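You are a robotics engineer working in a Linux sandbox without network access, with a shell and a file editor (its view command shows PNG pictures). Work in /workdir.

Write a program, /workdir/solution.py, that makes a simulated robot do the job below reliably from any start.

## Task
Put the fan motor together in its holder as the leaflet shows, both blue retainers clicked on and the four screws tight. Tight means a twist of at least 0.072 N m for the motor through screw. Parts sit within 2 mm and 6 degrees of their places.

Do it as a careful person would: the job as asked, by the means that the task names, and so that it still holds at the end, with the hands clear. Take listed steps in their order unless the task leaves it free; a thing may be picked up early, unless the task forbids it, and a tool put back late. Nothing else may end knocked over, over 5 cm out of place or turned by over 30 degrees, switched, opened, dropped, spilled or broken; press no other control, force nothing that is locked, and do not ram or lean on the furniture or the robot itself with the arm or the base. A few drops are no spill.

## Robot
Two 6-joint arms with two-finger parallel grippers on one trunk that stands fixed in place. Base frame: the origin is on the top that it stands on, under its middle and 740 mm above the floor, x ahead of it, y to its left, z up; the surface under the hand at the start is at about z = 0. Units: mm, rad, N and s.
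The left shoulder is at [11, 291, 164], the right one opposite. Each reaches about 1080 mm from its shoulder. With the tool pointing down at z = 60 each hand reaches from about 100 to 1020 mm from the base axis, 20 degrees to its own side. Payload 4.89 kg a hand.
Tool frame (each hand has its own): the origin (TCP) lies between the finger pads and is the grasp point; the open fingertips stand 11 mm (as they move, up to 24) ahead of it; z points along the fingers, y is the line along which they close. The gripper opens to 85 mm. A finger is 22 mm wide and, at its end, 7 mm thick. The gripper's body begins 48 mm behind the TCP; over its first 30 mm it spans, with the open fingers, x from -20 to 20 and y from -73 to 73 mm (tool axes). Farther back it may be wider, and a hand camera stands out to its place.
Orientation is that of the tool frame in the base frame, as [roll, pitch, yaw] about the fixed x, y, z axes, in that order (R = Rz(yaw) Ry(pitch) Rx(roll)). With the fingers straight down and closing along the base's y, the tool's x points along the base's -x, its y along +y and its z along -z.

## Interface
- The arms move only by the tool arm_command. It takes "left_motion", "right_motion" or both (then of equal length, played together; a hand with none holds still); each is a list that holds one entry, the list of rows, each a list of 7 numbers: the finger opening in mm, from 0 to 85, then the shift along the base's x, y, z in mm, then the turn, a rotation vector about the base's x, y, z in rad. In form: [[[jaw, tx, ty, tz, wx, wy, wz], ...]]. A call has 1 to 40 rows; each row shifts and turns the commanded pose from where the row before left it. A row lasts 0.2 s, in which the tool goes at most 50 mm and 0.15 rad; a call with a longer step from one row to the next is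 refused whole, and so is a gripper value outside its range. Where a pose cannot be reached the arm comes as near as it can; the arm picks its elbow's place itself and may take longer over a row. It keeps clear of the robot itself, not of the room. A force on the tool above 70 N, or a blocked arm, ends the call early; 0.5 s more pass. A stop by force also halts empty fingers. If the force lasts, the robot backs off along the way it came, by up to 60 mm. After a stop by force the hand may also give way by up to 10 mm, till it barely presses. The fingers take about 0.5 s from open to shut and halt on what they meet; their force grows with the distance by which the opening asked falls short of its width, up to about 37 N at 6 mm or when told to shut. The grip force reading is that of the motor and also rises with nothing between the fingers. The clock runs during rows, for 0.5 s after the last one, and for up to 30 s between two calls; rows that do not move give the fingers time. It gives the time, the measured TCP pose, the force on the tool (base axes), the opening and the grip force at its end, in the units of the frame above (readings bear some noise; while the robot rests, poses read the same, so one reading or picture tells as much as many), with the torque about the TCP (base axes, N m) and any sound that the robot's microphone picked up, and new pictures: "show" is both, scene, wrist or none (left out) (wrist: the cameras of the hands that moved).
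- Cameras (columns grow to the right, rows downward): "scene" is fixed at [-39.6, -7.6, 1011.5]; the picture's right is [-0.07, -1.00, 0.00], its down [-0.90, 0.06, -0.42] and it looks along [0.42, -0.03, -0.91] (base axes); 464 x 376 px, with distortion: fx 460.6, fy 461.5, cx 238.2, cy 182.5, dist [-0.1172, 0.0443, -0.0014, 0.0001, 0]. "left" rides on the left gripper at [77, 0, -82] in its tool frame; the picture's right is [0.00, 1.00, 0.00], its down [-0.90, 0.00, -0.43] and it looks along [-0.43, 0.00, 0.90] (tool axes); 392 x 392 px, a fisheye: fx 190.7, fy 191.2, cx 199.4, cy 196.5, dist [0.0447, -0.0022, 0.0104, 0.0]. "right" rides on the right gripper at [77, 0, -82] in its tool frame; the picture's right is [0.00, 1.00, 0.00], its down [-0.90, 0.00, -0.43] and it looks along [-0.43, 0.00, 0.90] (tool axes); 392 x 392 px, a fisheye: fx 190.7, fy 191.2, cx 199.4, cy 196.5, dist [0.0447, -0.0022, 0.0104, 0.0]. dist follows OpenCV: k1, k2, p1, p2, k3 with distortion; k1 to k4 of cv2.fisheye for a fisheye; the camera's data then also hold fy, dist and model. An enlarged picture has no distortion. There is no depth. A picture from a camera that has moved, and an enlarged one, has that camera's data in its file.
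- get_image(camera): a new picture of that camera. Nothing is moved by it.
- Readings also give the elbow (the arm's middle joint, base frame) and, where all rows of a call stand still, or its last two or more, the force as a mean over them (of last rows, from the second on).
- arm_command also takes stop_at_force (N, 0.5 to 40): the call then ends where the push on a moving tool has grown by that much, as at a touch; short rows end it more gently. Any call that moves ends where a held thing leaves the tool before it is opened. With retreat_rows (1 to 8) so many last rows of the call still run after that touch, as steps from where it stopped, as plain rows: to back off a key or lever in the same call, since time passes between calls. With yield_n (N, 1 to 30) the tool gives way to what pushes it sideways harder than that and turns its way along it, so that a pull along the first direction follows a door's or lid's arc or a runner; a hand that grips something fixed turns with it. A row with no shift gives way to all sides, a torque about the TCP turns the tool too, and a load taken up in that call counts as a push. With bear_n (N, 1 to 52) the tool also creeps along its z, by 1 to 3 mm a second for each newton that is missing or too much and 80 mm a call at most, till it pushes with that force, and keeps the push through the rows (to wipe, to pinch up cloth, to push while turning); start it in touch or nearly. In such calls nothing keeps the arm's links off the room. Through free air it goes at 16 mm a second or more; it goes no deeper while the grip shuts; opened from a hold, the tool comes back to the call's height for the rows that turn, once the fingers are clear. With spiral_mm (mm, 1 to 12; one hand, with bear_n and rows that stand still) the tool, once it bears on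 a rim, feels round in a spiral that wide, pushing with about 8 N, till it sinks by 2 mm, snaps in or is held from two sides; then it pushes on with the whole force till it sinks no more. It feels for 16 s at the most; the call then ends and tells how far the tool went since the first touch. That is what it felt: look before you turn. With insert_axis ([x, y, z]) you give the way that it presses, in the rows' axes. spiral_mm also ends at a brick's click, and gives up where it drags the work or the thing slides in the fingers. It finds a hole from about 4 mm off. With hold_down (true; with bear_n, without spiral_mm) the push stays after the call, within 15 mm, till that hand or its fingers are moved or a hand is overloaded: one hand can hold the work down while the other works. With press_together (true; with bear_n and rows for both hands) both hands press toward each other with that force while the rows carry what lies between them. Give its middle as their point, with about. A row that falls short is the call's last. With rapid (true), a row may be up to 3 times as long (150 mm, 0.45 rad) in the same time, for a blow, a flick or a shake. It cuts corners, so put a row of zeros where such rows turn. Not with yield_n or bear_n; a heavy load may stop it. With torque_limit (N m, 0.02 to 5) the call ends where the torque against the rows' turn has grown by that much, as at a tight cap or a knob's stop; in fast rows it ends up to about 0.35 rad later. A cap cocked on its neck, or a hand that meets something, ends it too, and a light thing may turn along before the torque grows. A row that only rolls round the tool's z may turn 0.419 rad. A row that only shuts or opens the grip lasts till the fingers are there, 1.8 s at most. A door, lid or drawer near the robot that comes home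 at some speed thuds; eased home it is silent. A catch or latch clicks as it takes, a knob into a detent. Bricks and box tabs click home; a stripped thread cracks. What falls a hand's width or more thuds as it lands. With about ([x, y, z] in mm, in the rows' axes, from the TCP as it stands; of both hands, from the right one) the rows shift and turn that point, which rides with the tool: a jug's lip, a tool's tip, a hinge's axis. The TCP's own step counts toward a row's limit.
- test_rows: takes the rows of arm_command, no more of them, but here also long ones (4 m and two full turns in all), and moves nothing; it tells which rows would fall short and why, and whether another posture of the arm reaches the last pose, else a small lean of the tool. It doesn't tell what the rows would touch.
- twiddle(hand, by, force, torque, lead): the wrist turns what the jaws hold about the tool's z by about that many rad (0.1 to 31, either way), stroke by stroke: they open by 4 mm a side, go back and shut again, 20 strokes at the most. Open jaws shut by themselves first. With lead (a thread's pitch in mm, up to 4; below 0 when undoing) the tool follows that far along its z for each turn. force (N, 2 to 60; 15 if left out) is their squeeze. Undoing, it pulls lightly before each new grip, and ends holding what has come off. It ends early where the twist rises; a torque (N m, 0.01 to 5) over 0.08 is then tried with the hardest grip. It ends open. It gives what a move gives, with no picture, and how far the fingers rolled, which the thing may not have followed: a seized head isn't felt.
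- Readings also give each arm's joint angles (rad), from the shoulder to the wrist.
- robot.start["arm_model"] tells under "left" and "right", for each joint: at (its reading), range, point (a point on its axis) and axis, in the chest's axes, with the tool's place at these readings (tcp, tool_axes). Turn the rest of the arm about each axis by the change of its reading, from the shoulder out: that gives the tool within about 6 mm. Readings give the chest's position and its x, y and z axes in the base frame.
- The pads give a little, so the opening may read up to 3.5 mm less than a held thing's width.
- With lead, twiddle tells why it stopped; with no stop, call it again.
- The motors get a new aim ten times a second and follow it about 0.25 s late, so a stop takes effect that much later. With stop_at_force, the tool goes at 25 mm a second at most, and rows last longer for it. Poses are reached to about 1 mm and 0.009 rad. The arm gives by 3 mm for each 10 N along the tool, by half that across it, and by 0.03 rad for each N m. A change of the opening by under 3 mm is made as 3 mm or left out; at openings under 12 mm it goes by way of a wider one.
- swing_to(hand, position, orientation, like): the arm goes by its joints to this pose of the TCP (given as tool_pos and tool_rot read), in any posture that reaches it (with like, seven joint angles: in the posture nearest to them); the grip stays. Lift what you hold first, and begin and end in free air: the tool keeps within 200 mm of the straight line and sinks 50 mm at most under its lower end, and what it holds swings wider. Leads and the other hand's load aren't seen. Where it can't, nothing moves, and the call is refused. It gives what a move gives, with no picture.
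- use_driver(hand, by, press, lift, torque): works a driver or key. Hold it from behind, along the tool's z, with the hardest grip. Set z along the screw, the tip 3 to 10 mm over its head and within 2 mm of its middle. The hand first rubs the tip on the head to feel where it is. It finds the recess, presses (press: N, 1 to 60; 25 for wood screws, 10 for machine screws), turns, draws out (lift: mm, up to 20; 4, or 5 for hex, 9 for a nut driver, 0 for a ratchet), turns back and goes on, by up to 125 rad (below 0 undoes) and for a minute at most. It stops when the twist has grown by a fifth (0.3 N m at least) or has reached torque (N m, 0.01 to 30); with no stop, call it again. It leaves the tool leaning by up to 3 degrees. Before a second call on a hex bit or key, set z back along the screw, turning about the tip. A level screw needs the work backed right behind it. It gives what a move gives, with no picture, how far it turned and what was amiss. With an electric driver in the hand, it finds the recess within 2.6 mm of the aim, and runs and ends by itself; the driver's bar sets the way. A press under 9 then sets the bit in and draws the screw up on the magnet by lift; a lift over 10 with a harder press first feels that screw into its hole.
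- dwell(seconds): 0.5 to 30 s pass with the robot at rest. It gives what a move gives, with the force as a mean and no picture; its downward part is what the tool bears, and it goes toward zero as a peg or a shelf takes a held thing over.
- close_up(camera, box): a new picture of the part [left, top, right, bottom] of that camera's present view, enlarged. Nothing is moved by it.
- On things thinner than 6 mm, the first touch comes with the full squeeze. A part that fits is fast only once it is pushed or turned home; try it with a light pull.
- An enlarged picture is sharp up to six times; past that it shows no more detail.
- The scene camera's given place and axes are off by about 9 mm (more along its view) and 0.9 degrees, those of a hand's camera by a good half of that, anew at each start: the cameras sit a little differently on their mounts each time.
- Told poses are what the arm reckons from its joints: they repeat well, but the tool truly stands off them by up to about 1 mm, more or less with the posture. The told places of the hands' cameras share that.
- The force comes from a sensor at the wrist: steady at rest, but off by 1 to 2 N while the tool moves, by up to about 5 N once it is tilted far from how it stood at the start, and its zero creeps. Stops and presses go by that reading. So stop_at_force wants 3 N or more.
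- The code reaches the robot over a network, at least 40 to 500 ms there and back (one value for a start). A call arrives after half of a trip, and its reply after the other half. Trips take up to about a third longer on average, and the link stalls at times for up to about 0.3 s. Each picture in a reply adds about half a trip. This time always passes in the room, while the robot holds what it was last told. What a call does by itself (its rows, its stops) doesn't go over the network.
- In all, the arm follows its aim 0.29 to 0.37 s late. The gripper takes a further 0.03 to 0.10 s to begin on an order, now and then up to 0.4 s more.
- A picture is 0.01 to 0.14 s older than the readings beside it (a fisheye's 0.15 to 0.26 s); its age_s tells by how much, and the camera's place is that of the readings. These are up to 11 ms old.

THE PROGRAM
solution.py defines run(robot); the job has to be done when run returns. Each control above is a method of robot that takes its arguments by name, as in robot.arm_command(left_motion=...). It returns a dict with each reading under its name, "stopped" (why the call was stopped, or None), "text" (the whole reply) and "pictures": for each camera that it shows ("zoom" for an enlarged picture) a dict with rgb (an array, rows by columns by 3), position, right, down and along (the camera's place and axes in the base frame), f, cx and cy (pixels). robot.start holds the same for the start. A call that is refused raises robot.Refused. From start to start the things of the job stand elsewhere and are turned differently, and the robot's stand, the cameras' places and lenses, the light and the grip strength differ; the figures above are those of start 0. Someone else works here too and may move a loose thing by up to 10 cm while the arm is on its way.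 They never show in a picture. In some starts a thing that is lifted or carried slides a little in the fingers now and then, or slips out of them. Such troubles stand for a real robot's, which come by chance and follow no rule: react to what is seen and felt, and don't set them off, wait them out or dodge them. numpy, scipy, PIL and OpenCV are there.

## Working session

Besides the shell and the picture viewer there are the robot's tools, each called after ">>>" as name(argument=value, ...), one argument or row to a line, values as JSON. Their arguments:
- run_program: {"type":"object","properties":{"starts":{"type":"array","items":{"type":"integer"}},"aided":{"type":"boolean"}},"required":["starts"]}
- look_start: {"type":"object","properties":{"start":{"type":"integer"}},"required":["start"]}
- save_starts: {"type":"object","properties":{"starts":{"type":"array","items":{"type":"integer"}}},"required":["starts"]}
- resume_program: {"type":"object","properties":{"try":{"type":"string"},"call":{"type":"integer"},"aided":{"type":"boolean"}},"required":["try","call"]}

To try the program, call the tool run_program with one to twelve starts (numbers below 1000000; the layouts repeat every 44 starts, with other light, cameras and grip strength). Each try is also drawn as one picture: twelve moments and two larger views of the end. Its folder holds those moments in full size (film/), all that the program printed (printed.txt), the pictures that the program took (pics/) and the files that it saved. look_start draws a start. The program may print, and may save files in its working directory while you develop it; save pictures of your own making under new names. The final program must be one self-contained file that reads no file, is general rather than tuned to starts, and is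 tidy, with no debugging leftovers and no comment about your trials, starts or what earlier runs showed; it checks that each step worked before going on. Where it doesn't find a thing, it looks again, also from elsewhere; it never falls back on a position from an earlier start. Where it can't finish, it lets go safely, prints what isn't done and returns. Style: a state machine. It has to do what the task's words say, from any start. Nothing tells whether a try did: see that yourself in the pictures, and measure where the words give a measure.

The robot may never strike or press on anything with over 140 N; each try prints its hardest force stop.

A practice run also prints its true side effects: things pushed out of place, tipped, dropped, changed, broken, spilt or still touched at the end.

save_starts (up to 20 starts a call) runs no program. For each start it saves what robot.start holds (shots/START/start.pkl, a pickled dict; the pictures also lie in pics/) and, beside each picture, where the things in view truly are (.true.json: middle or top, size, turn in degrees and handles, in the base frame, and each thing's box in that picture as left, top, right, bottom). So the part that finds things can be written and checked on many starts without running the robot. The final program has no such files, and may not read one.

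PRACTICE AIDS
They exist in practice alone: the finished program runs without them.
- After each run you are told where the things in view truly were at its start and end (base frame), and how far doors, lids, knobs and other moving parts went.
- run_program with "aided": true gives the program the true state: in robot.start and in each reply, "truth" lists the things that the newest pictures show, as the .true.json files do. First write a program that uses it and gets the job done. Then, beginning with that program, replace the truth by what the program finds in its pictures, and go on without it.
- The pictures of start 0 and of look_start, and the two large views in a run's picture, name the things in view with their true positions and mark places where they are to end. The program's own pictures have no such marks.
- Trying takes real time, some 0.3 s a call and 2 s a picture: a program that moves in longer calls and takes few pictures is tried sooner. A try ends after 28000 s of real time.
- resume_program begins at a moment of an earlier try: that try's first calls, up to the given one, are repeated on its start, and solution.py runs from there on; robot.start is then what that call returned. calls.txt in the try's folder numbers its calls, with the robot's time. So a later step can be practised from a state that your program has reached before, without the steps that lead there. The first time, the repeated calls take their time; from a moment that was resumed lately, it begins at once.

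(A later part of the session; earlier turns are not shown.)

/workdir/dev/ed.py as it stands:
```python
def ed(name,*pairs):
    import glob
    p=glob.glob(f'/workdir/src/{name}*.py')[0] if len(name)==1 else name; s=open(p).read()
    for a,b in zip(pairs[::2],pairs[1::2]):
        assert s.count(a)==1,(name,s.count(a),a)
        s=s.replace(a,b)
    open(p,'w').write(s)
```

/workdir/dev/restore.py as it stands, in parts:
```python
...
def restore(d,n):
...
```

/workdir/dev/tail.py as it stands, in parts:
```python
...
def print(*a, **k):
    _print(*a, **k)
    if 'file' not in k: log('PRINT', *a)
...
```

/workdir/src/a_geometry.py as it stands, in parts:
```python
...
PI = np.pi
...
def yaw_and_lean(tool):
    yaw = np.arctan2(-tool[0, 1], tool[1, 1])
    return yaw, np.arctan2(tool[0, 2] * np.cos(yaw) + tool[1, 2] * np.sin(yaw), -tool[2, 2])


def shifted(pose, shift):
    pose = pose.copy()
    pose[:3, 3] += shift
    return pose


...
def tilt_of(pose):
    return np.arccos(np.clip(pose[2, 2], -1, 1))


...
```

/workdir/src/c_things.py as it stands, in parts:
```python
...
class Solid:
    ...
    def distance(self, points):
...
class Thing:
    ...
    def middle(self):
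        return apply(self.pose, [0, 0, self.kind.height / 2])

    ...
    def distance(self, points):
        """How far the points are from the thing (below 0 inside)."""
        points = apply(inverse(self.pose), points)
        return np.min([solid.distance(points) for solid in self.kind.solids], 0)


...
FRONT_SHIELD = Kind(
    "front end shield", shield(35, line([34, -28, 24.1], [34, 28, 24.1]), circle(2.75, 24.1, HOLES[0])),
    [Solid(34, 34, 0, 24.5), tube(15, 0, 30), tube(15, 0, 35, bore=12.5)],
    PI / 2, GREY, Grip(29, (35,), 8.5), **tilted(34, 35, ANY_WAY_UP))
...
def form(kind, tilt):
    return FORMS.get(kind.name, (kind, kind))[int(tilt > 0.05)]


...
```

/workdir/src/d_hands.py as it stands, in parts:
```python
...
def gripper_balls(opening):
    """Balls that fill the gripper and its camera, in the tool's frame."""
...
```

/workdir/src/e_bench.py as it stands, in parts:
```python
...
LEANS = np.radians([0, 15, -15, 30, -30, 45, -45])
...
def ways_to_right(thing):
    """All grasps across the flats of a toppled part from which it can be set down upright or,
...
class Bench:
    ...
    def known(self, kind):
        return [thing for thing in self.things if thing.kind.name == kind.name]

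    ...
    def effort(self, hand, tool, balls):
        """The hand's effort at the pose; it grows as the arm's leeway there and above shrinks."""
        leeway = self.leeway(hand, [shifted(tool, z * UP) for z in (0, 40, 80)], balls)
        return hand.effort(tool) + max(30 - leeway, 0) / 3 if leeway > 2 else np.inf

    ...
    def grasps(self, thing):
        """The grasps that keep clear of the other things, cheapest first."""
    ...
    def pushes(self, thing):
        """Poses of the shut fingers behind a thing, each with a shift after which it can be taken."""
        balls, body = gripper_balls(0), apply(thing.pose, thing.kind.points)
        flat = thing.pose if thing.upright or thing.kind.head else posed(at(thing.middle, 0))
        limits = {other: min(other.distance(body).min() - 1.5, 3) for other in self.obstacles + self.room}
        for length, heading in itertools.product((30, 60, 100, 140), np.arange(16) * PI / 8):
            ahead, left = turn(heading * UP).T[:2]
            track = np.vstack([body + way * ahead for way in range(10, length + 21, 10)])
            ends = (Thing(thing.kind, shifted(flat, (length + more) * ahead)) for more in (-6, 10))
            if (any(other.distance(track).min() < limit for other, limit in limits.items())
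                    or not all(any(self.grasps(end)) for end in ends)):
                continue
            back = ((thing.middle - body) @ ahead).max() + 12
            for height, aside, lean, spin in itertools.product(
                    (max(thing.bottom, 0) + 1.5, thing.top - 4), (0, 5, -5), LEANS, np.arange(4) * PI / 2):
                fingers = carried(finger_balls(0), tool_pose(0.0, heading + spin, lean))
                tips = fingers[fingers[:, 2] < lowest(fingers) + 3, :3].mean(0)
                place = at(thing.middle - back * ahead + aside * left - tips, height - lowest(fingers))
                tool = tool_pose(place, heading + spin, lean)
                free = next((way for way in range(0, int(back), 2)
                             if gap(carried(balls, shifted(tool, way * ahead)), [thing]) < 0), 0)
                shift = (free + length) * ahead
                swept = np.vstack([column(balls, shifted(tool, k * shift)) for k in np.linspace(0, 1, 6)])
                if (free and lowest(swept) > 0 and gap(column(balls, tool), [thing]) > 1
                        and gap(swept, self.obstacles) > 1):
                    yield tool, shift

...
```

```bash
cd /workdir && for r in 103 106; do n=$(grep "INJECT topple front" runs/034_start$r/log.txt | awk '{print $1}'); echo == $r $n; W=170 ./lg 034_start$r $n 2000 | head -60; done
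```

```text
== 103 679
 679 1315.9 INJECT topple front end shield edge [252.41 -29.09   0.  ] 0.0 190.530891542237
 682 1321.0 PRINT place: the front end shield slipped out (injected)
 682 1321.0 == STATE RECOVER 9 front end shield cpu 232
 683 1322.4 == STATE CONFIRM 9 front end shield cpu 232
 689 1331.0   measure front end shield 0.21 tint [ 0.19  0.06 -0.03]
 689 1331.0 sighted front end shield foot [268.67 -23.93  76.39] mid [268.56 -24.01  93.89] yaw 1.0 tilt 0.4 sc 0.21 miss [-0.79 -0.21  0.39] | TRUE [161.0, -46.0, 18.0] 
 695 1340.8   locate front end shield ['0.46 t0 a0 [270. -24.  72.]', '0.44 t0 a0 [270. -24.  72.]', '0.40 t0 a0 [270. -24.  65.]']
 695 1340.8 seek front end shield [269.91 -24.61  80.  ] -> front end shield foot [269.77 -23.67  54.52] mid [269.77 -23.67  72.02] yaw 0.2 tilt 0.0 sc 0.46 | TRUE [161.0
 695 1340.8 PRINT confirm: the front end shield does not sit in its place
 695 1340.8 == STATE RECOVER 9 front end shield cpu 365
 696 1372.2 == STATE FIND 9 front end shield cpu 365
 730 1407.3   locate front end shield ['0.64 t180 a88 [161. -46.  18.]', '0.64 t180 a88 [161. -46.  18.]', '0.53 t180 a88 [161. -46.  18.]']
 730 1407.3 seek front end shield [164.45 -44.87  17.5 ] -> front end shield foot [160.96 -45.95  35.17] mid [160.97 -45.82  17.67] yaw 15.9 tilt 179.6 sc 0.64 | TRUE [16
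 730 1407.3 found front end shield foot [160.96 -45.95  35.17] mid [160.97 -45.82  17.67] yaw 15.9 tilt 179.6 sc 0.64
 736 1430.2   measure rotor 0.82 tint [ 0.06 -0.01 -0.58]
 736 1430.2 sighted rotor foot [269.27 -23.44   8.07] mid [269.66 -23.65  86.07] yaw 0.0 tilt 0.3 sc 0.82 miss [0.3  0.14 0.07] | TRUE [270.0, -24.0, 86.0] yaw -44.0 tilt
 736 1430.2 == STATE PICK 9 front end shield cpu 382
 736 1430.2 == STATE NUDGE 9 front end shield cpu 382
 751 1472.3   locate front end shield ['0.71 t180 a-63 [161. -46.  18.]', '0.70 t180 a-62 [161. -46.  18.]', '0.34 t0 a0 [161. -45.  18.]']
 751 1472.3 seek front end shield [160.97  -9.82  17.67] -> front end shield foot [161.03 -45.65  35.09] mid [161.06 -45.72  17.59] yaw 15.8 tilt 179.8 sc 0.71 
 751 1472.3 == STATE FIND 9 front end shield cpu 398
 757 1495.1   measure rotor 0.81 tint [ 0.06 -0.02 -0.54]
 757 1495.1 sighted rotor foot [269.39 -23.38   8.04] mid [269.78 -23.67  86.04] yaw 0.0 tilt 0.4 sc 0.81 miss [0.43 0.12 0.04] | TRUE [270.0, -24.0, 86.0] yaw -44.0 tilt
 757 1495.1 == STATE PICK 9 front end shield cpu 398
 757 1495.1 == STATE NUDGE 9 front end shield cpu 398
 772 1537.1   locate front end shield ['0.70 t180 a-23 [161. -46.  18.]', '0.69 t180 a-25 [161. -46.  18.]', '0.55 t180 a-25 [161. -46.  18.]']
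 772 1537.1 seek front end shield [161.06  -9.72  17.59] -> front end shield foot [160.98 -45.74  35.04] mid [161.03 -45.76  17.54] yaw 15.9 tilt 179.8 sc 0.70 
 772 1537.1 == STATE FIND 9 front end shield cpu 414
 778 1559.8   measure rotor 0.80 tint [ 0.05 -0.01 -0.7 ]
 778 1559.8 sighted rotor foot [269.14 -23.15   8.13] mid [269.55 -23.55  86.13] yaw 0.0 tilt 0.4 sc 0.80 miss [0.2  0.25 0.13] | TRUE [270.0, -24.0, 86.0] yaw -44.0 tilt
 778 1559.8 == STATE PICK 9 front end shield cpu 414
 778 1559.8 == STATE NUDGE 9 front end shield cpu 415
 793 1601.8   locate front end shield ['0.68 t180 a-14 [161. -46.  18.]', '0.66 t180 a-14 [161. -46.  18.]', '0.42 t169 a176 [162. -46.  18.]']
 793 1601.8 seek front end shield [161.03  -9.76  17.54] -> front end shield foot [161.11 -45.74  35.11] mid [161.18 -45.76  17.61] yaw 15.9 tilt 179.8 sc 0.68 
 793 1601.8 == STATE FIND 9 front end shield cpu 430
 799 1624.3   measure rotor 0.81 tint [ 0.06 -0.01 -0.68]
 799 1624.3 sighted rotor foot [269.2  -23.36   8.08] mid [269.61 -23.65  86.08] yaw 0.0 tilt 0.4 sc 0.81 miss [0.25 0.14 0.08] | TRUE [270.0, -24.0, 86.0] yaw -44.0 tilt
 799 1624.3 == STATE PICK 9 front end shield cpu 430
 799 1624.3 == STATE NUDGE 9 front end shield cpu 431
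 814 1666.3   locate front end shield ['0.69 t180 a-14 [161. -46.  18.]', '0.67 t180 a-14 [161. -46.  18.]', '0.58 t180 a-14 [161. -46.  18.]']
 814 1666.3 seek front end shield [161.18  -9.76  17.61] -> front end shield foot [161.05 -45.83  35.05] mid [161.13 -45.85  17.55] yaw 15.9 tilt 179.7 sc 0.69 
 814 1666.3 == STATE FIND 9 front end shield cpu 446
 820 1688.3   measure rotor 0.75 tint [ 0.06 -0.01 -0.78]
 820 1688.3 sighted rotor foot [269.45 -23.37   8.62] mid [269.69 -23.55  86.62] yaw 0.0 tilt 0.2 sc 0.75 miss [0.34 0.25 0.62] | TRUE [270.0, -24.0, 86.0] yaw -44.0 tilt
 820 1688.3 == STATE PICK 9 front end shield cpu 446
 820 1688.3 == STATE NUDGE 9 front end shield cpu 446
 835 1730.3   locate front end shield ['0.69 t180 a-16 [161. -46.  18.]', '0.68 t180 a-23 [161. -46.  18.]', '0.58 t180 a-13 [161. -46.  18.]']
 835 1730.3 seek front end shield [161.13  -9.85  17.55] -> front end shield foot [160.9  -45.72  35.01] mid [160.98 -45.75  17.51] yaw 15.9 tilt 179.8 sc 0.69 
 835 1730.3 == STATE FIND 9 front end shield cpu 461
 841 1752.6   measure rotor 0.82 tint [ 0.06 -0.   -0.75]
 841 1752.6 sighted rotor foot [269.59 -23.78   7.7 ] mid [269.84 -23.76  85.7 ] yaw -0.0 tilt 0.2 sc 0.82 miss [ 0.49  0.03 -0.3 ] | TRUE [270.0, -24.0, 86.0] yaw -44.0 
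 841 1752.6 == STATE PICK 9 front end shield cpu 462
 841 1752.6 == STATE NUDGE 9 front end shield cpu 462
 856 1794.6   locate front end shield ['0.71 t180 a-14 [161. -46.  18.]', '0.70 t180 a-11 [161. -46.  18.]', '0.55 t180 a-14 [161. -46.  18.]']
 856 1794.6 seek front end shield [160.98  -9.75  17.51] -> front end shield foot [161.22 -45.77  35.16] mid [161.27 -45.78  17.66] yaw 15.9 tilt 179.8 sc 0.71 
 856 1794.6 == STATE FIND 9 front end shield cpu 478
 862 1817.6   measure rotor 0.81 tint [ 0.06 -0.01 -0.78]
 862 1817.6 sighted rotor foot [269.26 -23.62   8.11] mid [269.65 -23.72  86.11] yaw 0.0 tilt 0.3 sc 0.81 miss [0.3  0.07 0.11] | TRUE [270.0, -24.0, 86.0] yaw -44.0 tilt
 862 1817.6 == STATE PICK 9 front end shield cpu 478
 862 1817.6 == STATE NUDGE 9 front end shield cpu 479
== 106 1032
1032 2014.2 INJECT topple front end shield edge [241.98  45.68   0.  ] 0.0 190.29054211351158
1035 2019.3 PRINT place: the front end shield slipped out (injected)
1035 2019.3 == STATE RECOVER 9 front end shield cpu 2522
1036 2020.9 == STATE CONFIRM 9 front end shield cpu 2522
1042 2029.3   measure front end shield 0.17 tint [ 0.17  0.08 -0.81]
1042 2029.3 sighted front end shield foot [271.2   71.84  75.97] mid [271.16  71.77  93.47] yaw 0.6 tilt 0.3 sc 0.17 miss [ 1.15 -1.74 -0.03] | TRUE [157.0, 9.0, 18.0] ya
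1048 2037.3   locate front end shield ['0.45 t0 a0 [270.  73.  73.]', '0.42 t0 a0 [270.  73.  65.]', '0.47 t18 a-166 [276.  75.  64.]']
1048 2037.3 seek front end shield [270.15  74.1   80.  ] -> front end shield foot [270.35  73.34  55.23] mid [270.35  73.34  72.73] yaw 0.3 tilt 0.0 sc 0.45 | TRUE [157.0
1048 2037.3 PRINT confirm: the front end shield does not sit in its place
1048 2037.3 == STATE RECOVER 9 front end shield cpu 2642
1049 2068.6 == STATE FIND 9 front end shield cpu 2642
1083 2103.7   locate front end shield ['0.69 t180 a-90 [157.   8.  18.]', '0.68 t180 a-56 [157.   8.  18.]', '0.37 t166 a-64 [158.   8.  20.]']
1083 2103.7 seek front end shield [160.44   8.02  17.5 ] -> front end shield foot [157.48   8.34  35.05] mid [157.48   8.31  17.55] yaw 29.3 tilt 179.9 sc 0.69 | TRUE [15
1083 2103.7 found front end shield foot [157.48   8.34  35.05] mid [157.48   8.31  17.55] yaw 29.3 tilt 179.9 sc 0.69
1089 2125.2   measure rotor 0.81 tint [ 0.07  0.01 -0.25]
1089 2125.2 sighted rotor foot [270.29  72.94   9.17] mid [270.22  73.3   87.17] yaw 0.0 tilt 0.3 sc 0.81 miss [ 0.21 -0.2   1.17] | TRUE [271.0, 75.0, 86.0] yaw -17.0 ti
1089 2125.2 == STATE PICK 9 front end shield cpu 2657
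1089 2125.2 == STATE NUDGE 9 front end shield cpu 2658
1100 2149.3   locate front end shield ['0.70 t180 a-52 [157.  15.  18.]', '0.70 t180 a-48 [157.  15.  18.]', '0.58 t180 a-56 [157.  15.  18.]']
1100 2149.3 seek front end shield [157.48  44.31  17.55] -> front end shield foot [156.67  14.75  35.01] mid [156.69  14.73  17.51] yaw 22.9 tilt 179.9 sc 0.70 
1100 2149.3 == STATE FIND 9 front end shield cpu 2672
1106 2171.1   measure rotor 0.84 tint [ 0.06  0.01 -0.14]
1106 2171.1 sighted rotor foot [270.38  73.48   8.39] mid [270.39  73.68  86.39] yaw -0.0 tilt 0.1 sc 0.84 miss [0.38 0.17 0.39] | TRUE [271.0, 75.0, 86.0] yaw -17.0 tilt
1106 2171.1 == STATE PICK 9 front end shield cpu 2673
1106 2171.1 == STATE NUDGE 9 front end shield cpu 2673
1117 2194.6   locate front end shield ['0.70 t180 a-122 [157.  15.  18.]', '0.70 t180 a-122 [157.  15.  18.]', '0.69 t180 a-126 [157.  15.  18.]']
1117 2194.6 seek front end shield [156.69  50.73  17.51] -> front end shield foot [156.77  14.82  35.15] mid [156.74  14.77  17.65] yaw 112.9 tilt 179.8 sc 0.70 
1117 2194.6 == STATE FIND 9 front end shield cpu 2688
1123 2216.6   measure rotor 0.74 tint [ 0.07  0.03 -0.05]
1123 2216.6 sighted rotor foot [270.28  73.7    8.18] mid [270.2   73.84  86.18] yaw 0.0 tilt 0.1 sc 0.74 miss [0.19 0.33 0.18] | TRUE [271.0, 75.0, 86.0] yaw -17.0 tilt 
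1123 2216.6 == STATE PICK 9 front end shield cpu 2688
1123 2216.6 == STATE NUDGE 9 front end shield cpu 2689
1134 2240.1   locate front end shield ['0.70 t180 a-102 [157.  15.  18.]', '0.69 t180 a-104 [157.  15.  18.]', '0.62 t180 a-106 [157.  15.  18.]']
1134 2240.1 seek front end shield [156.74  50.77  17.65] -> front end shield foot [156.82  14.9   35.17] mid [156.81  14.81  17.67] yaw 22.9 tilt 179.7 sc 0.70 
1134 2240.1 == STATE FIND 9 front end shield cpu 2703
1140 2261.6   measure rotor 0.79 tint [ 0.07  0.04 -0.05]
1140 2261.6 sighted rotor foot [269.49  73.59   9.  ] mid [269.88  73.74  87.  ] yaw -0.0 tilt 0.3 sc 0.79 miss [-0.13  0.23  1.  ] | TRUE [271.0, 75.0, 86.0] yaw -17.0 t
1140 2261.6 == STATE PICK 9 front end shield cpu 2704
1140 2261.6 == STATE NUDGE 9 front end shield cpu 2704
1151 2285.1   locate front end shield ['0.70 t180 a-41 [157.  15.  17.]', '0.69 t180 a-37 [157.  15.  17.]', '0.61 t180 a-39 [157.  15.  17.]']
1151 2285.1 seek front end shield [156.81  50.81  17.67] -> front end shield foot [156.68  14.98  34.94] mid [156.71  14.96  17.44] yaw 22.9 tilt 179.9 sc 0.70 
1151 2285.1 == STATE FIND 9 front end shield cpu 2718
1157 2306.4   measure rotor 0.82 tint [ 0.06 -0.01 -0.22]
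1157 2306.4 sighted rotor foot [270.9   73.23   8.21] mid [270.61  73.56  86.21] yaw 0.0 tilt 0.3 sc 0.82 miss [0.6  0.05 0.21] | TRUE [271.0, 75.0, 86.0] yaw -17.0 tilt 
1157 2306.4 == STATE PICK 9 front end shield cpu 2718
1157 2306.4 == STATE NUDGE 9 front end shield cpu 2719
1168 2329.9   locate front end shield ['0.69 t180 a-103 [157.  15.  18.]', '0.68 t180 a-103 [157.  15.  18.]', '0.61 t180 a-103 [157.  15.  18.]']
1168 2329.9 seek front end shield [156.71  50.96  17.44] -> front end shield foot [156.74  14.84  35.01] mid [156.72  14.76  17.51] yaw 22.8 tilt 179.7 sc 0.69 
1168 2329.9 == STATE FIND 9 front end shield cpu 2733
1174 2351.0   measure rotor 0.81 tint [0.06 0.04 0.08]
1174 2351.0 sighted rotor foot [270.12  73.67   8.55] mid [270.31  73.8   86.55] yaw -0.0 tilt 0.2 sc 0.81 miss [0.3  0.29 0.55] 
1174 2351.0 == STATE PICK 9 front end shield cpu 2733
1174 2351.0 == STATE NUDGE 9 front end shield cpu 2734
1185 2374.4   locate front end shield ['0.70 t180 a-136 [157.  15.  18.]', '0.69 t180 a-137 [157.  15.  18.]', '0.68 t180 a-137 [157.  15.  18.]']
1185 2374.4 seek front end shield [156.72  50.76  17.51] -> front end shield foot [156.73  14.87  35.2 ] mid [156.68  14.83  17.7 ] yaw 22.8 tilt 179.8 sc 0.70 
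1185 2374.4 == STATE FIND 9 front end shield cpu 2747
1191 2395.3   measure rotor 0.76 tint [ 0.07  0.03 -0.05]
1191 2395.3 sighted rotor foot [270.29  73.89   8.42] mid [270.19  73.89  86.42] yaw -0.0 tilt 0.1 sc 0.76 miss [0.18 0.38 0.42] 
1191 2395.3 == STATE PICK 9 front end shield cpu 2748
1191 2395.3 == STATE NUDGE 9 front end shield cpu 2748
```

```bash
cd /workdir && W=230 ./lg 034_start103 737 751 a; echo; W=230 ./lg 034_start106 1090 1100 a; echo;  W=230 ./lg 034_start106 1107 1117 a
```

```text
 738 1438.3    . arm r 27  [ 450.1 -260.3  560.3] [0. 0.] F [-0.6 -0.1  1.3] w 0.0 g 31.6   
 740 1445.8    . arm l 33  [161.8 -99.1 117.3] [90. -0.] F [ 0.2 -0.3 -0.7] w 0.0 g 35.2   
 741 1450.8    . arm l 21 {'stop_at_force': 5} [162.  -99.7  56.2] [90. -0.] F [-0.1  0.2 -0.5] w 0.0 g 34.8   
 742 1454.0    . arm l 12 {'stop_at_force': 8} [162.1 -63.1  56.1] [90. -0.] F [ 0.2  0.1 -0.8] w 0.0 g 35.6   
 743 1456.0    . arm l 6  [161.7 -63.2 116.7] [90. -0.] F [ 0.  -0.6 -1.1] w 0.0 g 35.2   
 745 1463.6    . arm l 32  [450.3 260.  560.2] [-0.  0.] F [-0.1 -0.1 -0.8] w 0.0 g 34.9   
 747 1469.1    . arm r 23  [280.5 -59.3 274.6] [ 0. -0.] F [-0.1 -0.6  1.6] w 0.0 g 30.9   
 750 1472.3    . arm r 10  [279.9  40.7 275.3] [-0. -0.] F [-0.6 -0.7  1.4] w 0.0 g 31.2   
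 751 1472.3   locate front end shield ['0.71 t180 a-63 [161. -46.  18.]', '0.70 t180 a-62 [161. -46.  18.]', '0.34 t0 a0 [161. -45.  18.]']
 751 1472.3 seek front end shield [160.97  -9.82  17.67] -> front end shield foot [161.03 -45.65  35.09] mid [161.06 -45.72  17.59] yaw 15.8 tilt 179.8 sc 0.71 
 751 1472.3 == STATE FIND 9 front end shield cpu 398

1091 2130.9    . arm l 16  [157.4 -48.3 115.1] [90.  0.] F [ 0.4 -0.6  0. ] w 0.0 g 28.8   
1092 2136.0    . arm l 21 {'stop_at_force': 5} [157.3 -48.6  55.1] [90.  0.] F [-0.1 -0.3  0. ] w 0.0 g 29.0   
1093 2139.1    . arm l 12 {'stop_at_force': 8} [157.7 -12.9  54.7] [90.  0.] F [ 0.  -0.9 -0.2] w 0.0 g 28.8   
1094 2141.1    . arm l 6  [157.3 -11.8 114.5] [90.  0.] F [ 0.4 -1.2 -0.3] w 0.0 g 28.9   
1096 2146.1    . arm l 20  [279.8  -5.7 275.2] [ 0. -0.] F [-0.3 -0.2 -0.3] w 0.0 g 28.8   
1099 2149.3    . arm l 10  [281.3  95.1 274.3] [ 0. -0.] F [ 0.  -1.4  0. ] w 0.0 g 28.9   
1100 2149.3   locate front end shield ['0.70 t180 a-52 [157.  15.  18.]', '0.70 t180 a-48 [157.  15.  18.]', '0.58 t180 a-56 [157.  15.  18.]']
1100 2149.3 seek front end shield [157.48  44.31  17.55] -> front end shield foot [156.67  14.75  35.01] mid [156.69  14.73  17.51] yaw 22.9 tilt 179.9 sc 0.70 
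1100 2149.3 == STATE FIND 9 front end shield cpu 2672

1108 2176.3    . arm l 14  [157.7 -41.4 115.8] [90.  0.] F [-0.2 -0.7 -0.1] w 0.0 g 28.7   
1109 2181.3    . arm l 21 {'stop_at_force': 5} [157.5 -40.7  54.2] [90.  0.] F [ 0.  -0.8  0.2] w 0.0 g 28.7   
1110 2184.4    . arm l 12 {'stop_at_force': 8} [158.2  -4.9  53.9] [90.  0.] F [-0.4 -0.7 -0.3] w 0.0 g 29.1   
1111 2186.4    . arm l 6  [157.8  -5.  114.9] [90.  0.] F [ 0.3 -0.6 -0.9] w 0.0 g 28.8   
1113 2191.4    . arm l 20  [280.8   2.4 274.6] [-0.  0.] F [-0.1 -0.6 -1.1] w 0.0 g 29.0   
1116 2194.6    . arm l 10  [280.5 100.6 275.5] [-0.  0.] F [-0.3 -0.7 -0.3] w 0.0 g 29.0   
1117 2194.6   locate front end shield ['0.70 t180 a-122 [157.  15.  18.]', '0.70 t180 a-122 [157.  15.  18.]', '0.69 t180 a-126 [157.  15.  18.]']
1117 2194.6 seek front end shield [156.69  50.73  17.51] -> front end shield foot [156.77  14.82  35.15] mid [156.74  14.77  17.65] yaw 112.9 tilt 179.8 sc 0.70 
1117 2194.6 == STATE FIND 9 front end shield cpu 2688
```

```bash
cd /workdir && cat dev/restore.py; cat dev/t_flip.py | head -50; ls runs/034_start103/state_7* runs/034_start106/state_108* runs/034_start106/state_109*
```

```text
exec(open('/workdir/dev/plan.py').read().split('def trial')[0])
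def restore(d,n):
    f=Fake(0);job=Job(f);b=job.bench;s=state(d,n)
    for t in s['things']:
        if t.kind is HOLDER: b.add(t)
        else: b.things.append(t)
    b.stack=s['stack'];job.done=s['done']
    for h in b.hands.values(): h.play(h.rows([h.park],28))
    return f,job,b
exec(open('/workdir/dev/plan.py').read().split('def trial')[0])
cases=pickle.load(open('/workdir/dev/topple_cases.pkl','rb'))
F='/workdir/dev/topple_poses.pkl'
if not os.path.exists(F):
    R={}
    for k,(d,name,t,wide,close) in enumerate(cases):
        if t and len(close)>1 and t[2]:
            c=np.array(t[0]);R[k]=locate([pic(d,n) for n in close[:2]],KINDS[name],c,6,[0] if c[2]<45 else [20])[0].pose
    pickle.dump(R,open(F,'wb'))
R=pickle.load(open(F,'rb'))
Hand.check_load=lambda h:None
for k,pose in R.items():
    if sys.argv[1:] and str(k) not in sys.argv[1:]: continue
    d,name,t,wide,close=cases[k];kind=KINDS[name];t0=time.time()
    f=Fake(0);job=Job(f);b=job.bench
    for l in open(f'/workdir/runs/{d}/log.txt'):
        import re
        m=re.search(r' found (.*) foot \[(.*?)\] mid .* yaw (\S+) tilt (\S+)',l)
        if m and not (KINDS[m[1]].grip and KINDS[m[1]].period) and KINDS[m[1]] is not ROTOR: b.add(Thing(KINDS[m[1]],posed(np.array(m[2].split(),float),np.radians(float(m[3])),np.radians(float(m[4])))))
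    b.things.append(Thing(LEAFLET,posed(at(b.known(HOLDER)[0].middle+(219,0,0),0),0,np.radians(35))))
    for h in b.hands.values(): h.play(h.rows([h.park],28))
    b.things.append(Thing(form(kind,tilt_of(pose)),pose));notes=[]
    try:
        for _ in range(4):
            thing=b.choose(kind)
            if not thing:
                thing=b.known(kind)[-1]
                b.seek=lambda kind,p,*a: (notes.append(f'NUDGE to {p.round()}'),Thing(form(kind,0),posed(at(p,0))))[1]
                b.nudge(thing);continue
            g=b.approach(thing);hand=g.hand;hover=hand.pose[2,3];b.refused=[]
            if g.direct and thing.kind is kind: notes.append('OK');break
            hand.slide(g.tool[:3,3]-hand.pose[:3,3]);f.hold[hand.side]=thing.kind.grip.width;hand.grip(0)
            hand.load=Thing(thing.kind,g.held);b.things.remove(thing);hand.slide((hover-hand.pose[2,3])*UP)
            held=g.held;b.put_aside(hand);f.hold={};hand.grip(hand.jaw)
            notes.append('%s t%.0f c%.0f lean %.0f->%.0f in %s to %s'%(thing.kind.name[:5],np.degrees(tilt_of(thing.pose)),g.cost,np.degrees(yaw_and_lean(g.tool)[1]),np.degrees(yaw_and_lean(hand.pose)[1]),apply(held,thing.kind.grip.heights[0]*UP).round(),b.things[-1].middle.round()))
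    except Trouble as e: notes.append(f'TROUBLE {e}')
    print(k,t[0],'%.0fs'%(time.time()-t0),notes,flush=True)
runs/034_start103/state_736.pkl
runs/034_start103/state_751.pkl
runs/034_start103/state_757.pkl
runs/034_start103/state_772.pkl
runs/034_start103/state_778.pkl
runs/034_start103/state_793.pkl
runs/034_start103/state_799.pkl
runs/034_start106/state_1089.pklls: cannot access 'runs/034_start106/state_109*': No such file or directory
```

```bash
cd /workdir && export OMP_NUM_THREADS=1 && cat > /tmp/t_p.py <<'E'
exec(open('/workdir/dev/restore.py').read())
for d,n in (('034_start103',736),('034_start106',1089)):
    f,job,b=restore(d,n)
    t=b.known(FRONT_SHIELD)[0]; t.kind=form(FRONT_SHIELD,tilt_of(t.pose))
    print(d,t.middle.round(),[(o.kind.name[:6],o.middle[:2].round()) for o in b.things if o is not t and o.distance(t.middle)<130])
    print('ways',len(list(ways_to_right(t))),'grasps',len(list(b.grasps(t))))
    b.things.remove(t)
    t0=time.time()
    for k,(tool,shift) in enumerate(itertools.islice(b.pushes(t),30)):
        print(k,tool[:3,3].round(),np.degrees(yaw_and_lean(tool)).round(),shift.round(),[round(max(b.effort(h,p,gripper_balls(0)) for p in (tool,shifted(tool,shift))),1) for h in b.hands.values()],'%.0fs'%(time.time()-t0))
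E
timeout 550 python /tmp/t_p.py
```

```text
034_start103 [161. -46.  18.] [('holder', array([270., -25.])), ('bush', array([256.,  40.]))]
ways 52 grasps 0
0 [ 161. -109.   26.] [90. 45.] [ 0. 32.  0.] [inf, inf] 1s
1 [ 161. -109.   26.] [-90. -45.] [ 0. 32.  0.] [inf, inf] 1s
2 [ 166. -109.   26.] [90. 45.] [ 0. 34.  0.] [inf, inf] 1s
3 [ 166. -109.   26.] [-90. -45.] [ 0. 34.  0.] [inf, inf] 1s
4 [ 161. -100.   56.] [90.  0.] [ 0. 36.  0.] [np.float64(6.9), np.float64(2.1)] 1s
5 [ 161. -100.   56.] [180.   0.] [ 0. 40.  0.] [np.float64(5.1), np.float64(3.2)] 1s
6 [ 161. -100.   56.] [-90.   0.] [ 0. 36.  0.] [np.float64(4.0), np.float64(2.1)] 1s
7 [ 161. -100.   56.] [-0.  0.] [ 0. 40.  0.] [np.float64(5.8), np.float64(4.7)] 1s
8 [161. -98.  58.] [90. 15.] [ 0. 38.  0.] [np.float64(9.2), np.float64(5.5)] 1s
9 [ 161. -102.   58.] [-90.  15.] [ 0. 44.  0.] [np.float64(3.0), np.float64(3.9)] 1s
10 [ 163. -100.   58.] [-0. 15.] [ 0. 42.  0.] [inf, inf] 1s
11 [ 161. -102.   58.] [ 90. -15.] [ 0. 44.  0.] [np.float64(5.2), np.float64(2.3)] 1s
12 [ 163. -100.   58.] [180. -15.] [ 0. 42.  0.] [np.float64(12.7), np.float64(3.4)] 1s
13 [161. -98.  58.] [-90. -15.] [ 0. 38.  0.] [np.float64(5.4), np.float64(5.5)] 1s
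14 [ 159. -100.   58.] [ -0. -15.] [ 0. 40.  0.] [np.float64(3.4), np.float64(1.2)] 1s
15 [ 161. -103.   58.] [90. 30.] [ 0. 44.  0.] [inf, inf] 1s
16 [161. -97.  58.] [-90.  30.] [ 0. 46.  0.] [np.float64(3.8), np.float64(8.0)] 1s
17 [ 158. -100.   58.] [-0. 30.] [ 0. 42.  0.] [inf, inf] 1s
18 [161. -97.  58.] [ 90. -30.] [ 0. 46.  0.] [np.float64(4.6), np.float64(4.6)] 1s
19 [ 158. -100.   58.] [180. -30.] [ 0. 42.  0.] [inf, inf] 1s
20 [ 161. -103.   58.] [-90. -30.] [ 0. 44.  0.] [inf, inf] 1s
21 [ 161. -109.   56.] [90. 45.] [ 0. 44.  0.] [inf, inf] 1s
22 [161. -91.  56.] [-90.  45.] [ 0. 44.  0.] [np.float64(4.8), np.float64(11.7)] 1s
23 [ 152. -100.   56.] [-0. 45.] [ 0. 42.  0.] [inf, inf] 1s
24 [161. -91.  56.] [ 90. -45.] [ 0. 44.  0.] [np.float64(5.4), np.float64(6.7)] 1s
25 [ 152. -100.   56.] [180. -45.] [ 0. 42.  0.] [inf, inf] 1s
26 [ 161. -109.   56.] [-90. -45.] [ 0. 44.  0.] [inf, inf] 1s
27 [ 156. -100.   56.] [90.  0.] [ 0. 36.  0.] [np.float64(7.0), np.float64(2.1)] 1s
28 [ 156. -100.   56.] [180.   0.] [ 0. 38.  0.] [np.float64(5.1), np.float64(3.2)] 1s
29 [ 156. -100.   56.] [-90.   0.] [ 0. 36.  0.] [np.float64(4.0), np.float64(2.2)] 1s
034_start106 [157.   8.  18.] [('holder', array([270.,  74.])), ('retain', array([ 107., -108.]))]
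ways 48 grasps 0
0 [162. -59.  26.] [90. 45.] [ 0. 34.  0.] [inf, inf] 1s
1 [162. -59.  26.] [-90. -45.] [ 0. 34.  0.] [inf, inf] 1s
2 [157. -50.  55.] [90.  0.] [ 0. 36.  0.] [np.float64(6.9), inf] 1s
3 [157. -50.  55.] [180.   0.] [ 0. 38.  0.] [np.float64(4.0), inf] 1s
4 [157. -50.  55.] [-90.   0.] [ 0. 36.  0.] [np.float64(5.2), inf] 1s
5 [157. -50.  55.] [-0.  0.] [ 0. 38.  0.] [np.float64(7.5), inf] 1s
6 [157. -48.  57.] [90. 15.] [ 0. 36.  0.] [np.float64(8.9), inf] 1s
7 [156. -50.  57.] [180.  15.] [ 0. 38.  0.] [np.float64(4.5), np.float64(7.5)] 1s
8 [157. -52.  57.] [-90.  15.] [ 0. 44.  0.] [np.float64(5.6), np.float64(8.8)] 1s
9 [159. -50.  57.] [-0. 15.] [ 0. 42.  0.] [inf, inf] 1s
10 [157. -52.  57.] [ 90. -15.] [ 0. 44.  0.] [np.float64(6.1), np.float64(6.2)] 1s
11 [159. -50.  57.] [180. -15.] [ 0. 42.  0.] [np.float64(10.8), inf] 1s
12 [157. -48.  57.] [-90. -15.] [ 0. 36.  0.] [np.float64(6.0), inf] 1s
13 [156. -50.  57.] [ -0. -15.] [ 0. 38.  0.] [np.float64(2.3), np.float64(5.3)] 1s
14 [157. -53.  57.] [90. 30.] [ 0. 42.  0.] [np.float64(11.9), inf] 1s
15 [160. -50.  57.] [180.  30.] [ 0. 40.  0.] [np.float64(5.2), np.float64(4.0)] 1s
16 [157. -47.  57.] [-90.  30.] [ 0. 44.  0.] [np.float64(5.3), np.float64(11.3)] 1s
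17 [155. -50.  57.] [-0. 30.] [ 0. 42.  0.] [inf, inf] 1s
18 [157. -47.  57.] [ 90. -30.] [ 0. 44.  0.] [np.float64(6.0), np.float64(7.3)] 1s
19 [155. -50.  57.] [180. -30.] [ 0. 42.  0.] [inf, inf] 1s
20 [157. -53.  57.] [-90. -30.] [ 0. 42.  0.] [np.float64(7.3), inf] 1s
21 [160. -50.  57.] [ -0. -30.] [ 0. 40.  0.] [np.float64(3.0), np.float64(1.8)] 1s
22 [157. -59.  56.] [90. 45.] [ 0. 42.  0.] [inf, inf] 1s
23 [167. -50.  56.] [180.  45.] [ 0. 42.  0.] [np.float64(6.2), np.float64(9.1)] 1s
24 [157. -41.  56.] [-90.  45.] [ 0. 42.  0.] [inf, np.float64(13.4)] 1s
25 [148. -50.  56.] [-0. 45.] [ 0. 42.  0.] [inf, inf] 2s
26 [157. -41.  56.] [ 90. -45.] [ 0. 42.  0.] [inf, np.float64(8.0)] 2s
27 [148. -50.  56.] [180. -45.] [ 0. 42.  0.] [inf, inf] 2s
28 [157. -59.  56.] [-90. -45.] [ 0. 42.  0.] [inf, inf] 2s
29 [167. -50.  56.] [ -0. -45.] [ 0. 42.  0.] [np.float64(3.7), np.float64(4.5)] 2s
```

```bash
cd /workdir && export OMP_NUM_THREADS=1 && python - <<'E'
exec(open('/workdir/dev/ed.py').read())
ed('e', '''            back = ((thing.middle - body) @ ahead).max() + 12
            for height, aside, lean, spin in itertools.product(
                    (max(thing.bottom, 0) + 1.5, thing.top - 4), (0, 5, -5), LEANS, np.arange(4) * PI / 2):
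''','''            backs = ((thing.middle - body) @ ahead).max() + np.array([12, 19])
            for height, back, aside, lean, spin in itertools.product(
                    heights, backs, (0, 5, -5), LEANS, np.arange(4) * PI / 2):
''', '''        limits = {other: min(''', '''        heights = max(thing.bottom, 0) + 1.5, thing.top - 4
        limits = {other: min(''')
E
sed -i 's/islice(b.pushes(t),30)/islice(b.pushes(t),8)/' /tmp/t_p.py; timeout 550 python /tmp/t_p.py; W=200 ./lg 034_start108 0 2000 | grep -n "INJECT\|rotor" | head -40
```

```text
034_start103 [161. -46.  18.] [('holder', array([270., -25.])), ('bush', array([256.,  40.]))]
ways 52 grasps 0
0 [ 161. -109.   26.] [90. 45.] [ 0. 32.  0.] [inf, inf] 1s
1 [ 161. -109.   26.] [-90. -45.] [ 0. 32.  0.] [inf, inf] 1s
2 [ 166. -109.   26.] [90. 45.] [ 0. 34.  0.] [inf, inf] 1s
3 [ 166. -109.   26.] [-90. -45.] [ 0. 34.  0.] [inf, inf] 1s
4 [ 161. -107.   26.] [90.  0.] [ 0. 38.  0.] [np.float64(7.1), np.float64(2.1)] 1s
5 [ 161. -107.   26.] [-90.   0.] [ 0. 38.  0.] [np.float64(4.1), np.float64(2.1)] 1s
6 [ 161. -105.   28.] [90. 15.] [ 0. 36.  0.] [np.float64(10.4), inf] 1s
7 [ 161. -109.   28.] [-90.  15.] [ 0. 36.  0.] [np.float64(3.1), np.float64(3.6)] 1s
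034_start106 [157.   8.  18.] [('holder', array([270.,  74.])), ('retain', array([ 107., -108.]))]
ways 48 grasps 0
0 [162. -59.  26.] [90. 45.] [ 0. 34.  0.] [inf, inf] 1s
1 [162. -59.  26.] [-90. -45.] [ 0. 34.  0.] [inf, inf] 1s
2 [157. -57.  26.] [90.  0.] [ 0. 38.  0.] [np.float64(6.8), np.float64(8.6)] 1s
3 [157. -57.  26.] [-90.   0.] [ 0. 38.  0.] [np.float64(5.0), np.float64(8.8)] 1s
4 [157. -55.  28.] [90. 15.] [ 0. 36.  0.] [np.float64(8.8), inf] 1s
5 [157. -59.  28.] [-90.  15.] [ 0. 38.  0.] [np.float64(5.6), np.float64(8.4)] 1s
6 [157. -59.  28.] [ 90. -15.] [ 0. 38.  0.] [np.float64(6.4), np.float64(5.9)] 1s
7 [157. -55.  28.] [-90. -15.] [ 0. 36.  0.] [np.float64(5.8), inf] 1s
10:  63  107.9 found rotor stand foot [405.44 269.55   0.  ] mid [405.44 269.55  20.  ] yaw 0.0 tilt 0.0 sc 0.98
15:  71  139.8   locate rotor ['0.36 t78 a-96 [525. 128.  26.]', '0.36 t76 a-97 [523. 128.  32.]', '0.35 t64 a-103 [524. 130.  34.]']
16:  71  139.8 seek rotor [529.45 143.25  15.71] -> None | TRUE [476.0, 287.0, 17.0] yaw 13.0 tilt 90 z [0.0, 35.0] d=[  53.45 -143.75   -1.29]
17:  77  148.9   locate rotor ['0.35 t103 a-83 [527.  10.  21.]', '0.33 t91 a89 [525.  15.  27.]', '0.31 t90 a-91 [528.  -3.  17.]']
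18:  77  148.9 seek rotor [528.27  28.74  15.69] -> None | TRUE [476.0, 287.0, 17.0] yaw 13.0 tilt 90 z [0.0, 35.0] d=[  52.27 -258.26   -1.31]
19:  83  157.9   locate rotor ['0.65 t90 a-77 [476. 287.  17.]', '0.59 t90 a-77 [476. 287.  17.]', '0.54 t90 a-77 [476. 287.  17.]']
20:  83  157.9 seek rotor [476.05 287.07  17.  ] -> rotor foot [459.13 363.    16.43] mid [476.15 286.88  17.03] yaw -77.4 tilt 89.6 sc 0.65 | TRUE [476.0, 287.0, 17.0] yaw 13.0 tilt 90 z [0.0, 35.0] d=[
21:  83  157.9 found rotor foot [459.13 363.    16.43] mid [476.15 286.88  17.03] yaw -77.4 tilt 89.6 sc 0.65
117: 312  598.9 INJECT topple stator edge [435.48 261.79   0.  ] 0.0 60.392167122714724
141: 385  724.8 == STATE FIND 6 rotor cpu 81
142: 385  724.8 == STATE PICK 6 rotor cpu 81
144: 388  734.7   measure rotor 0.04 tint [0.01 0.02 0.02]
145: 391  738.3   locate rotor ['0.06 t77 a86 [466. 284.  22.]']
146: 391  738.3 PRINT pick: the rotor is no longer where it was seen
147: 391  738.3 == STATE RECOVER 6 rotor cpu 84
148: 392  741.0 == STATE FIND 6 rotor cpu 84
149: 426  792.2   locate rotor ['0.37 t90 a-91 [532.  96.  17.]', '0.37 t90 a89 [532. 141.  17.]', '0.29 t98 a82 [537. 150.  16.]']
150: 426  792.2 seek rotor [528.36 125.4   17.  ] -> None | TRUE [702.0, 357.0, 17.0] yaw 164.0 tilt 90 z [-4.0, 39.0] d=[-173.64 -231.6     0.  ]
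151: 434  808.0   locate rotor ['0.39 t68 a-101 [ 523. -103.   32.]', '0.36 t99 a-86 [536. -93.  16.]', '0.34 t90 a90 [536. -64.  17.]']
152: 434  808.0 seek rotor [531.34 -89.86  15.69] -> None | TRUE [702.0, 357.0, 17.0] yaw 164.0 tilt 90 z [-4.0, 39.0] d=[-170.66 -446.86   -1.31]
153: 440  816.9   locate rotor ['0.37 t90 a90 [536. -45.  17.]', '0.37 t99 a-86 [537. -75.  16.]', '0.33 t98 a86 [537. -51.  16.]']
154: 440  816.9 seek rotor [529.   -74.39  16.99] -> None | TRUE [702.0, 357.0, 17.0] yaw 164.0 tilt 90 z [-4.0, 39.0] d=[-173.   -431.39   -0.01]
155: 446  847.6   locate rotor ['0.39 t78 a-96 [ 522. -114.   32.]', '0.37 t34 a-162 [ 543. -129.   65.]', '0.35 t103 a84 [527. -74.  23.]']
156: 446  847.6 seek rotor [ 539.3  -123.61   66.22] -> None | TRUE [702.0, 357.0, 17.0] yaw 164.0 tilt 90 z [-4.0, 39.0] d=[-162.7  -480.61   49.22]
157: 452  856.9   locate rotor ['0.46 t79 a95 [ 523. -125.   27.]', '0.38 t90 a-91 [ 535. -121.   17.]', '0.37 t99 a-85 [ 529. -125.   16.]']
158: 452  856.9 seek rotor [ 539.68 -140.96   66.19] -> rotor foot [ 528.9  -200.93   12.59] mid [ 522.76 -124.53   27.05] yaw 95.9 tilt 79.3 sc 0.46 | TRUE [702.0, 357.0, 17.0] yaw 164.0 tilt 90 z [-4.0,
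159: 452  856.9 found rotor foot [ 528.9  -200.93   12.59] mid [ 522.76 -124.53   27.05] yaw 95.9 tilt 79.3 sc 0.46
160: 452  856.9 == STATE PICK 6 rotor cpu 128
166: 464  890.8 == STATE PUT_ASIDE 6 rotor cpu 135
167: 471  915.0 == STATE PICK 6 rotor cpu 144
173: 484  946.2 == STATE PUT_ASIDE 6 rotor cpu 149
174: 491  971.0 == STATE PICK 6 rotor cpu 158
180: 501  989.6 == STATE PUT_ASIDE 6 rotor cpu 162
181: 508 1013.1 == STATE PICK 6 rotor cpu 172
187: 519 1033.2 == STATE PUT_ASIDE 6 rotor cpu 176
188: 526 1056.5 == STATE PICK 6 rotor cpu 186
194: 541 1081.5 == STATE PUT_ASIDE 6 rotor cpu 190
195: 548 1105.1 == STATE PICK 6 rotor cpu 199
201: 559 1125.1 == STATE PUT_ASIDE 6 rotor cpu 204
202: 566 1148.5 == STATE PICK 6 rotor cpu 213
```

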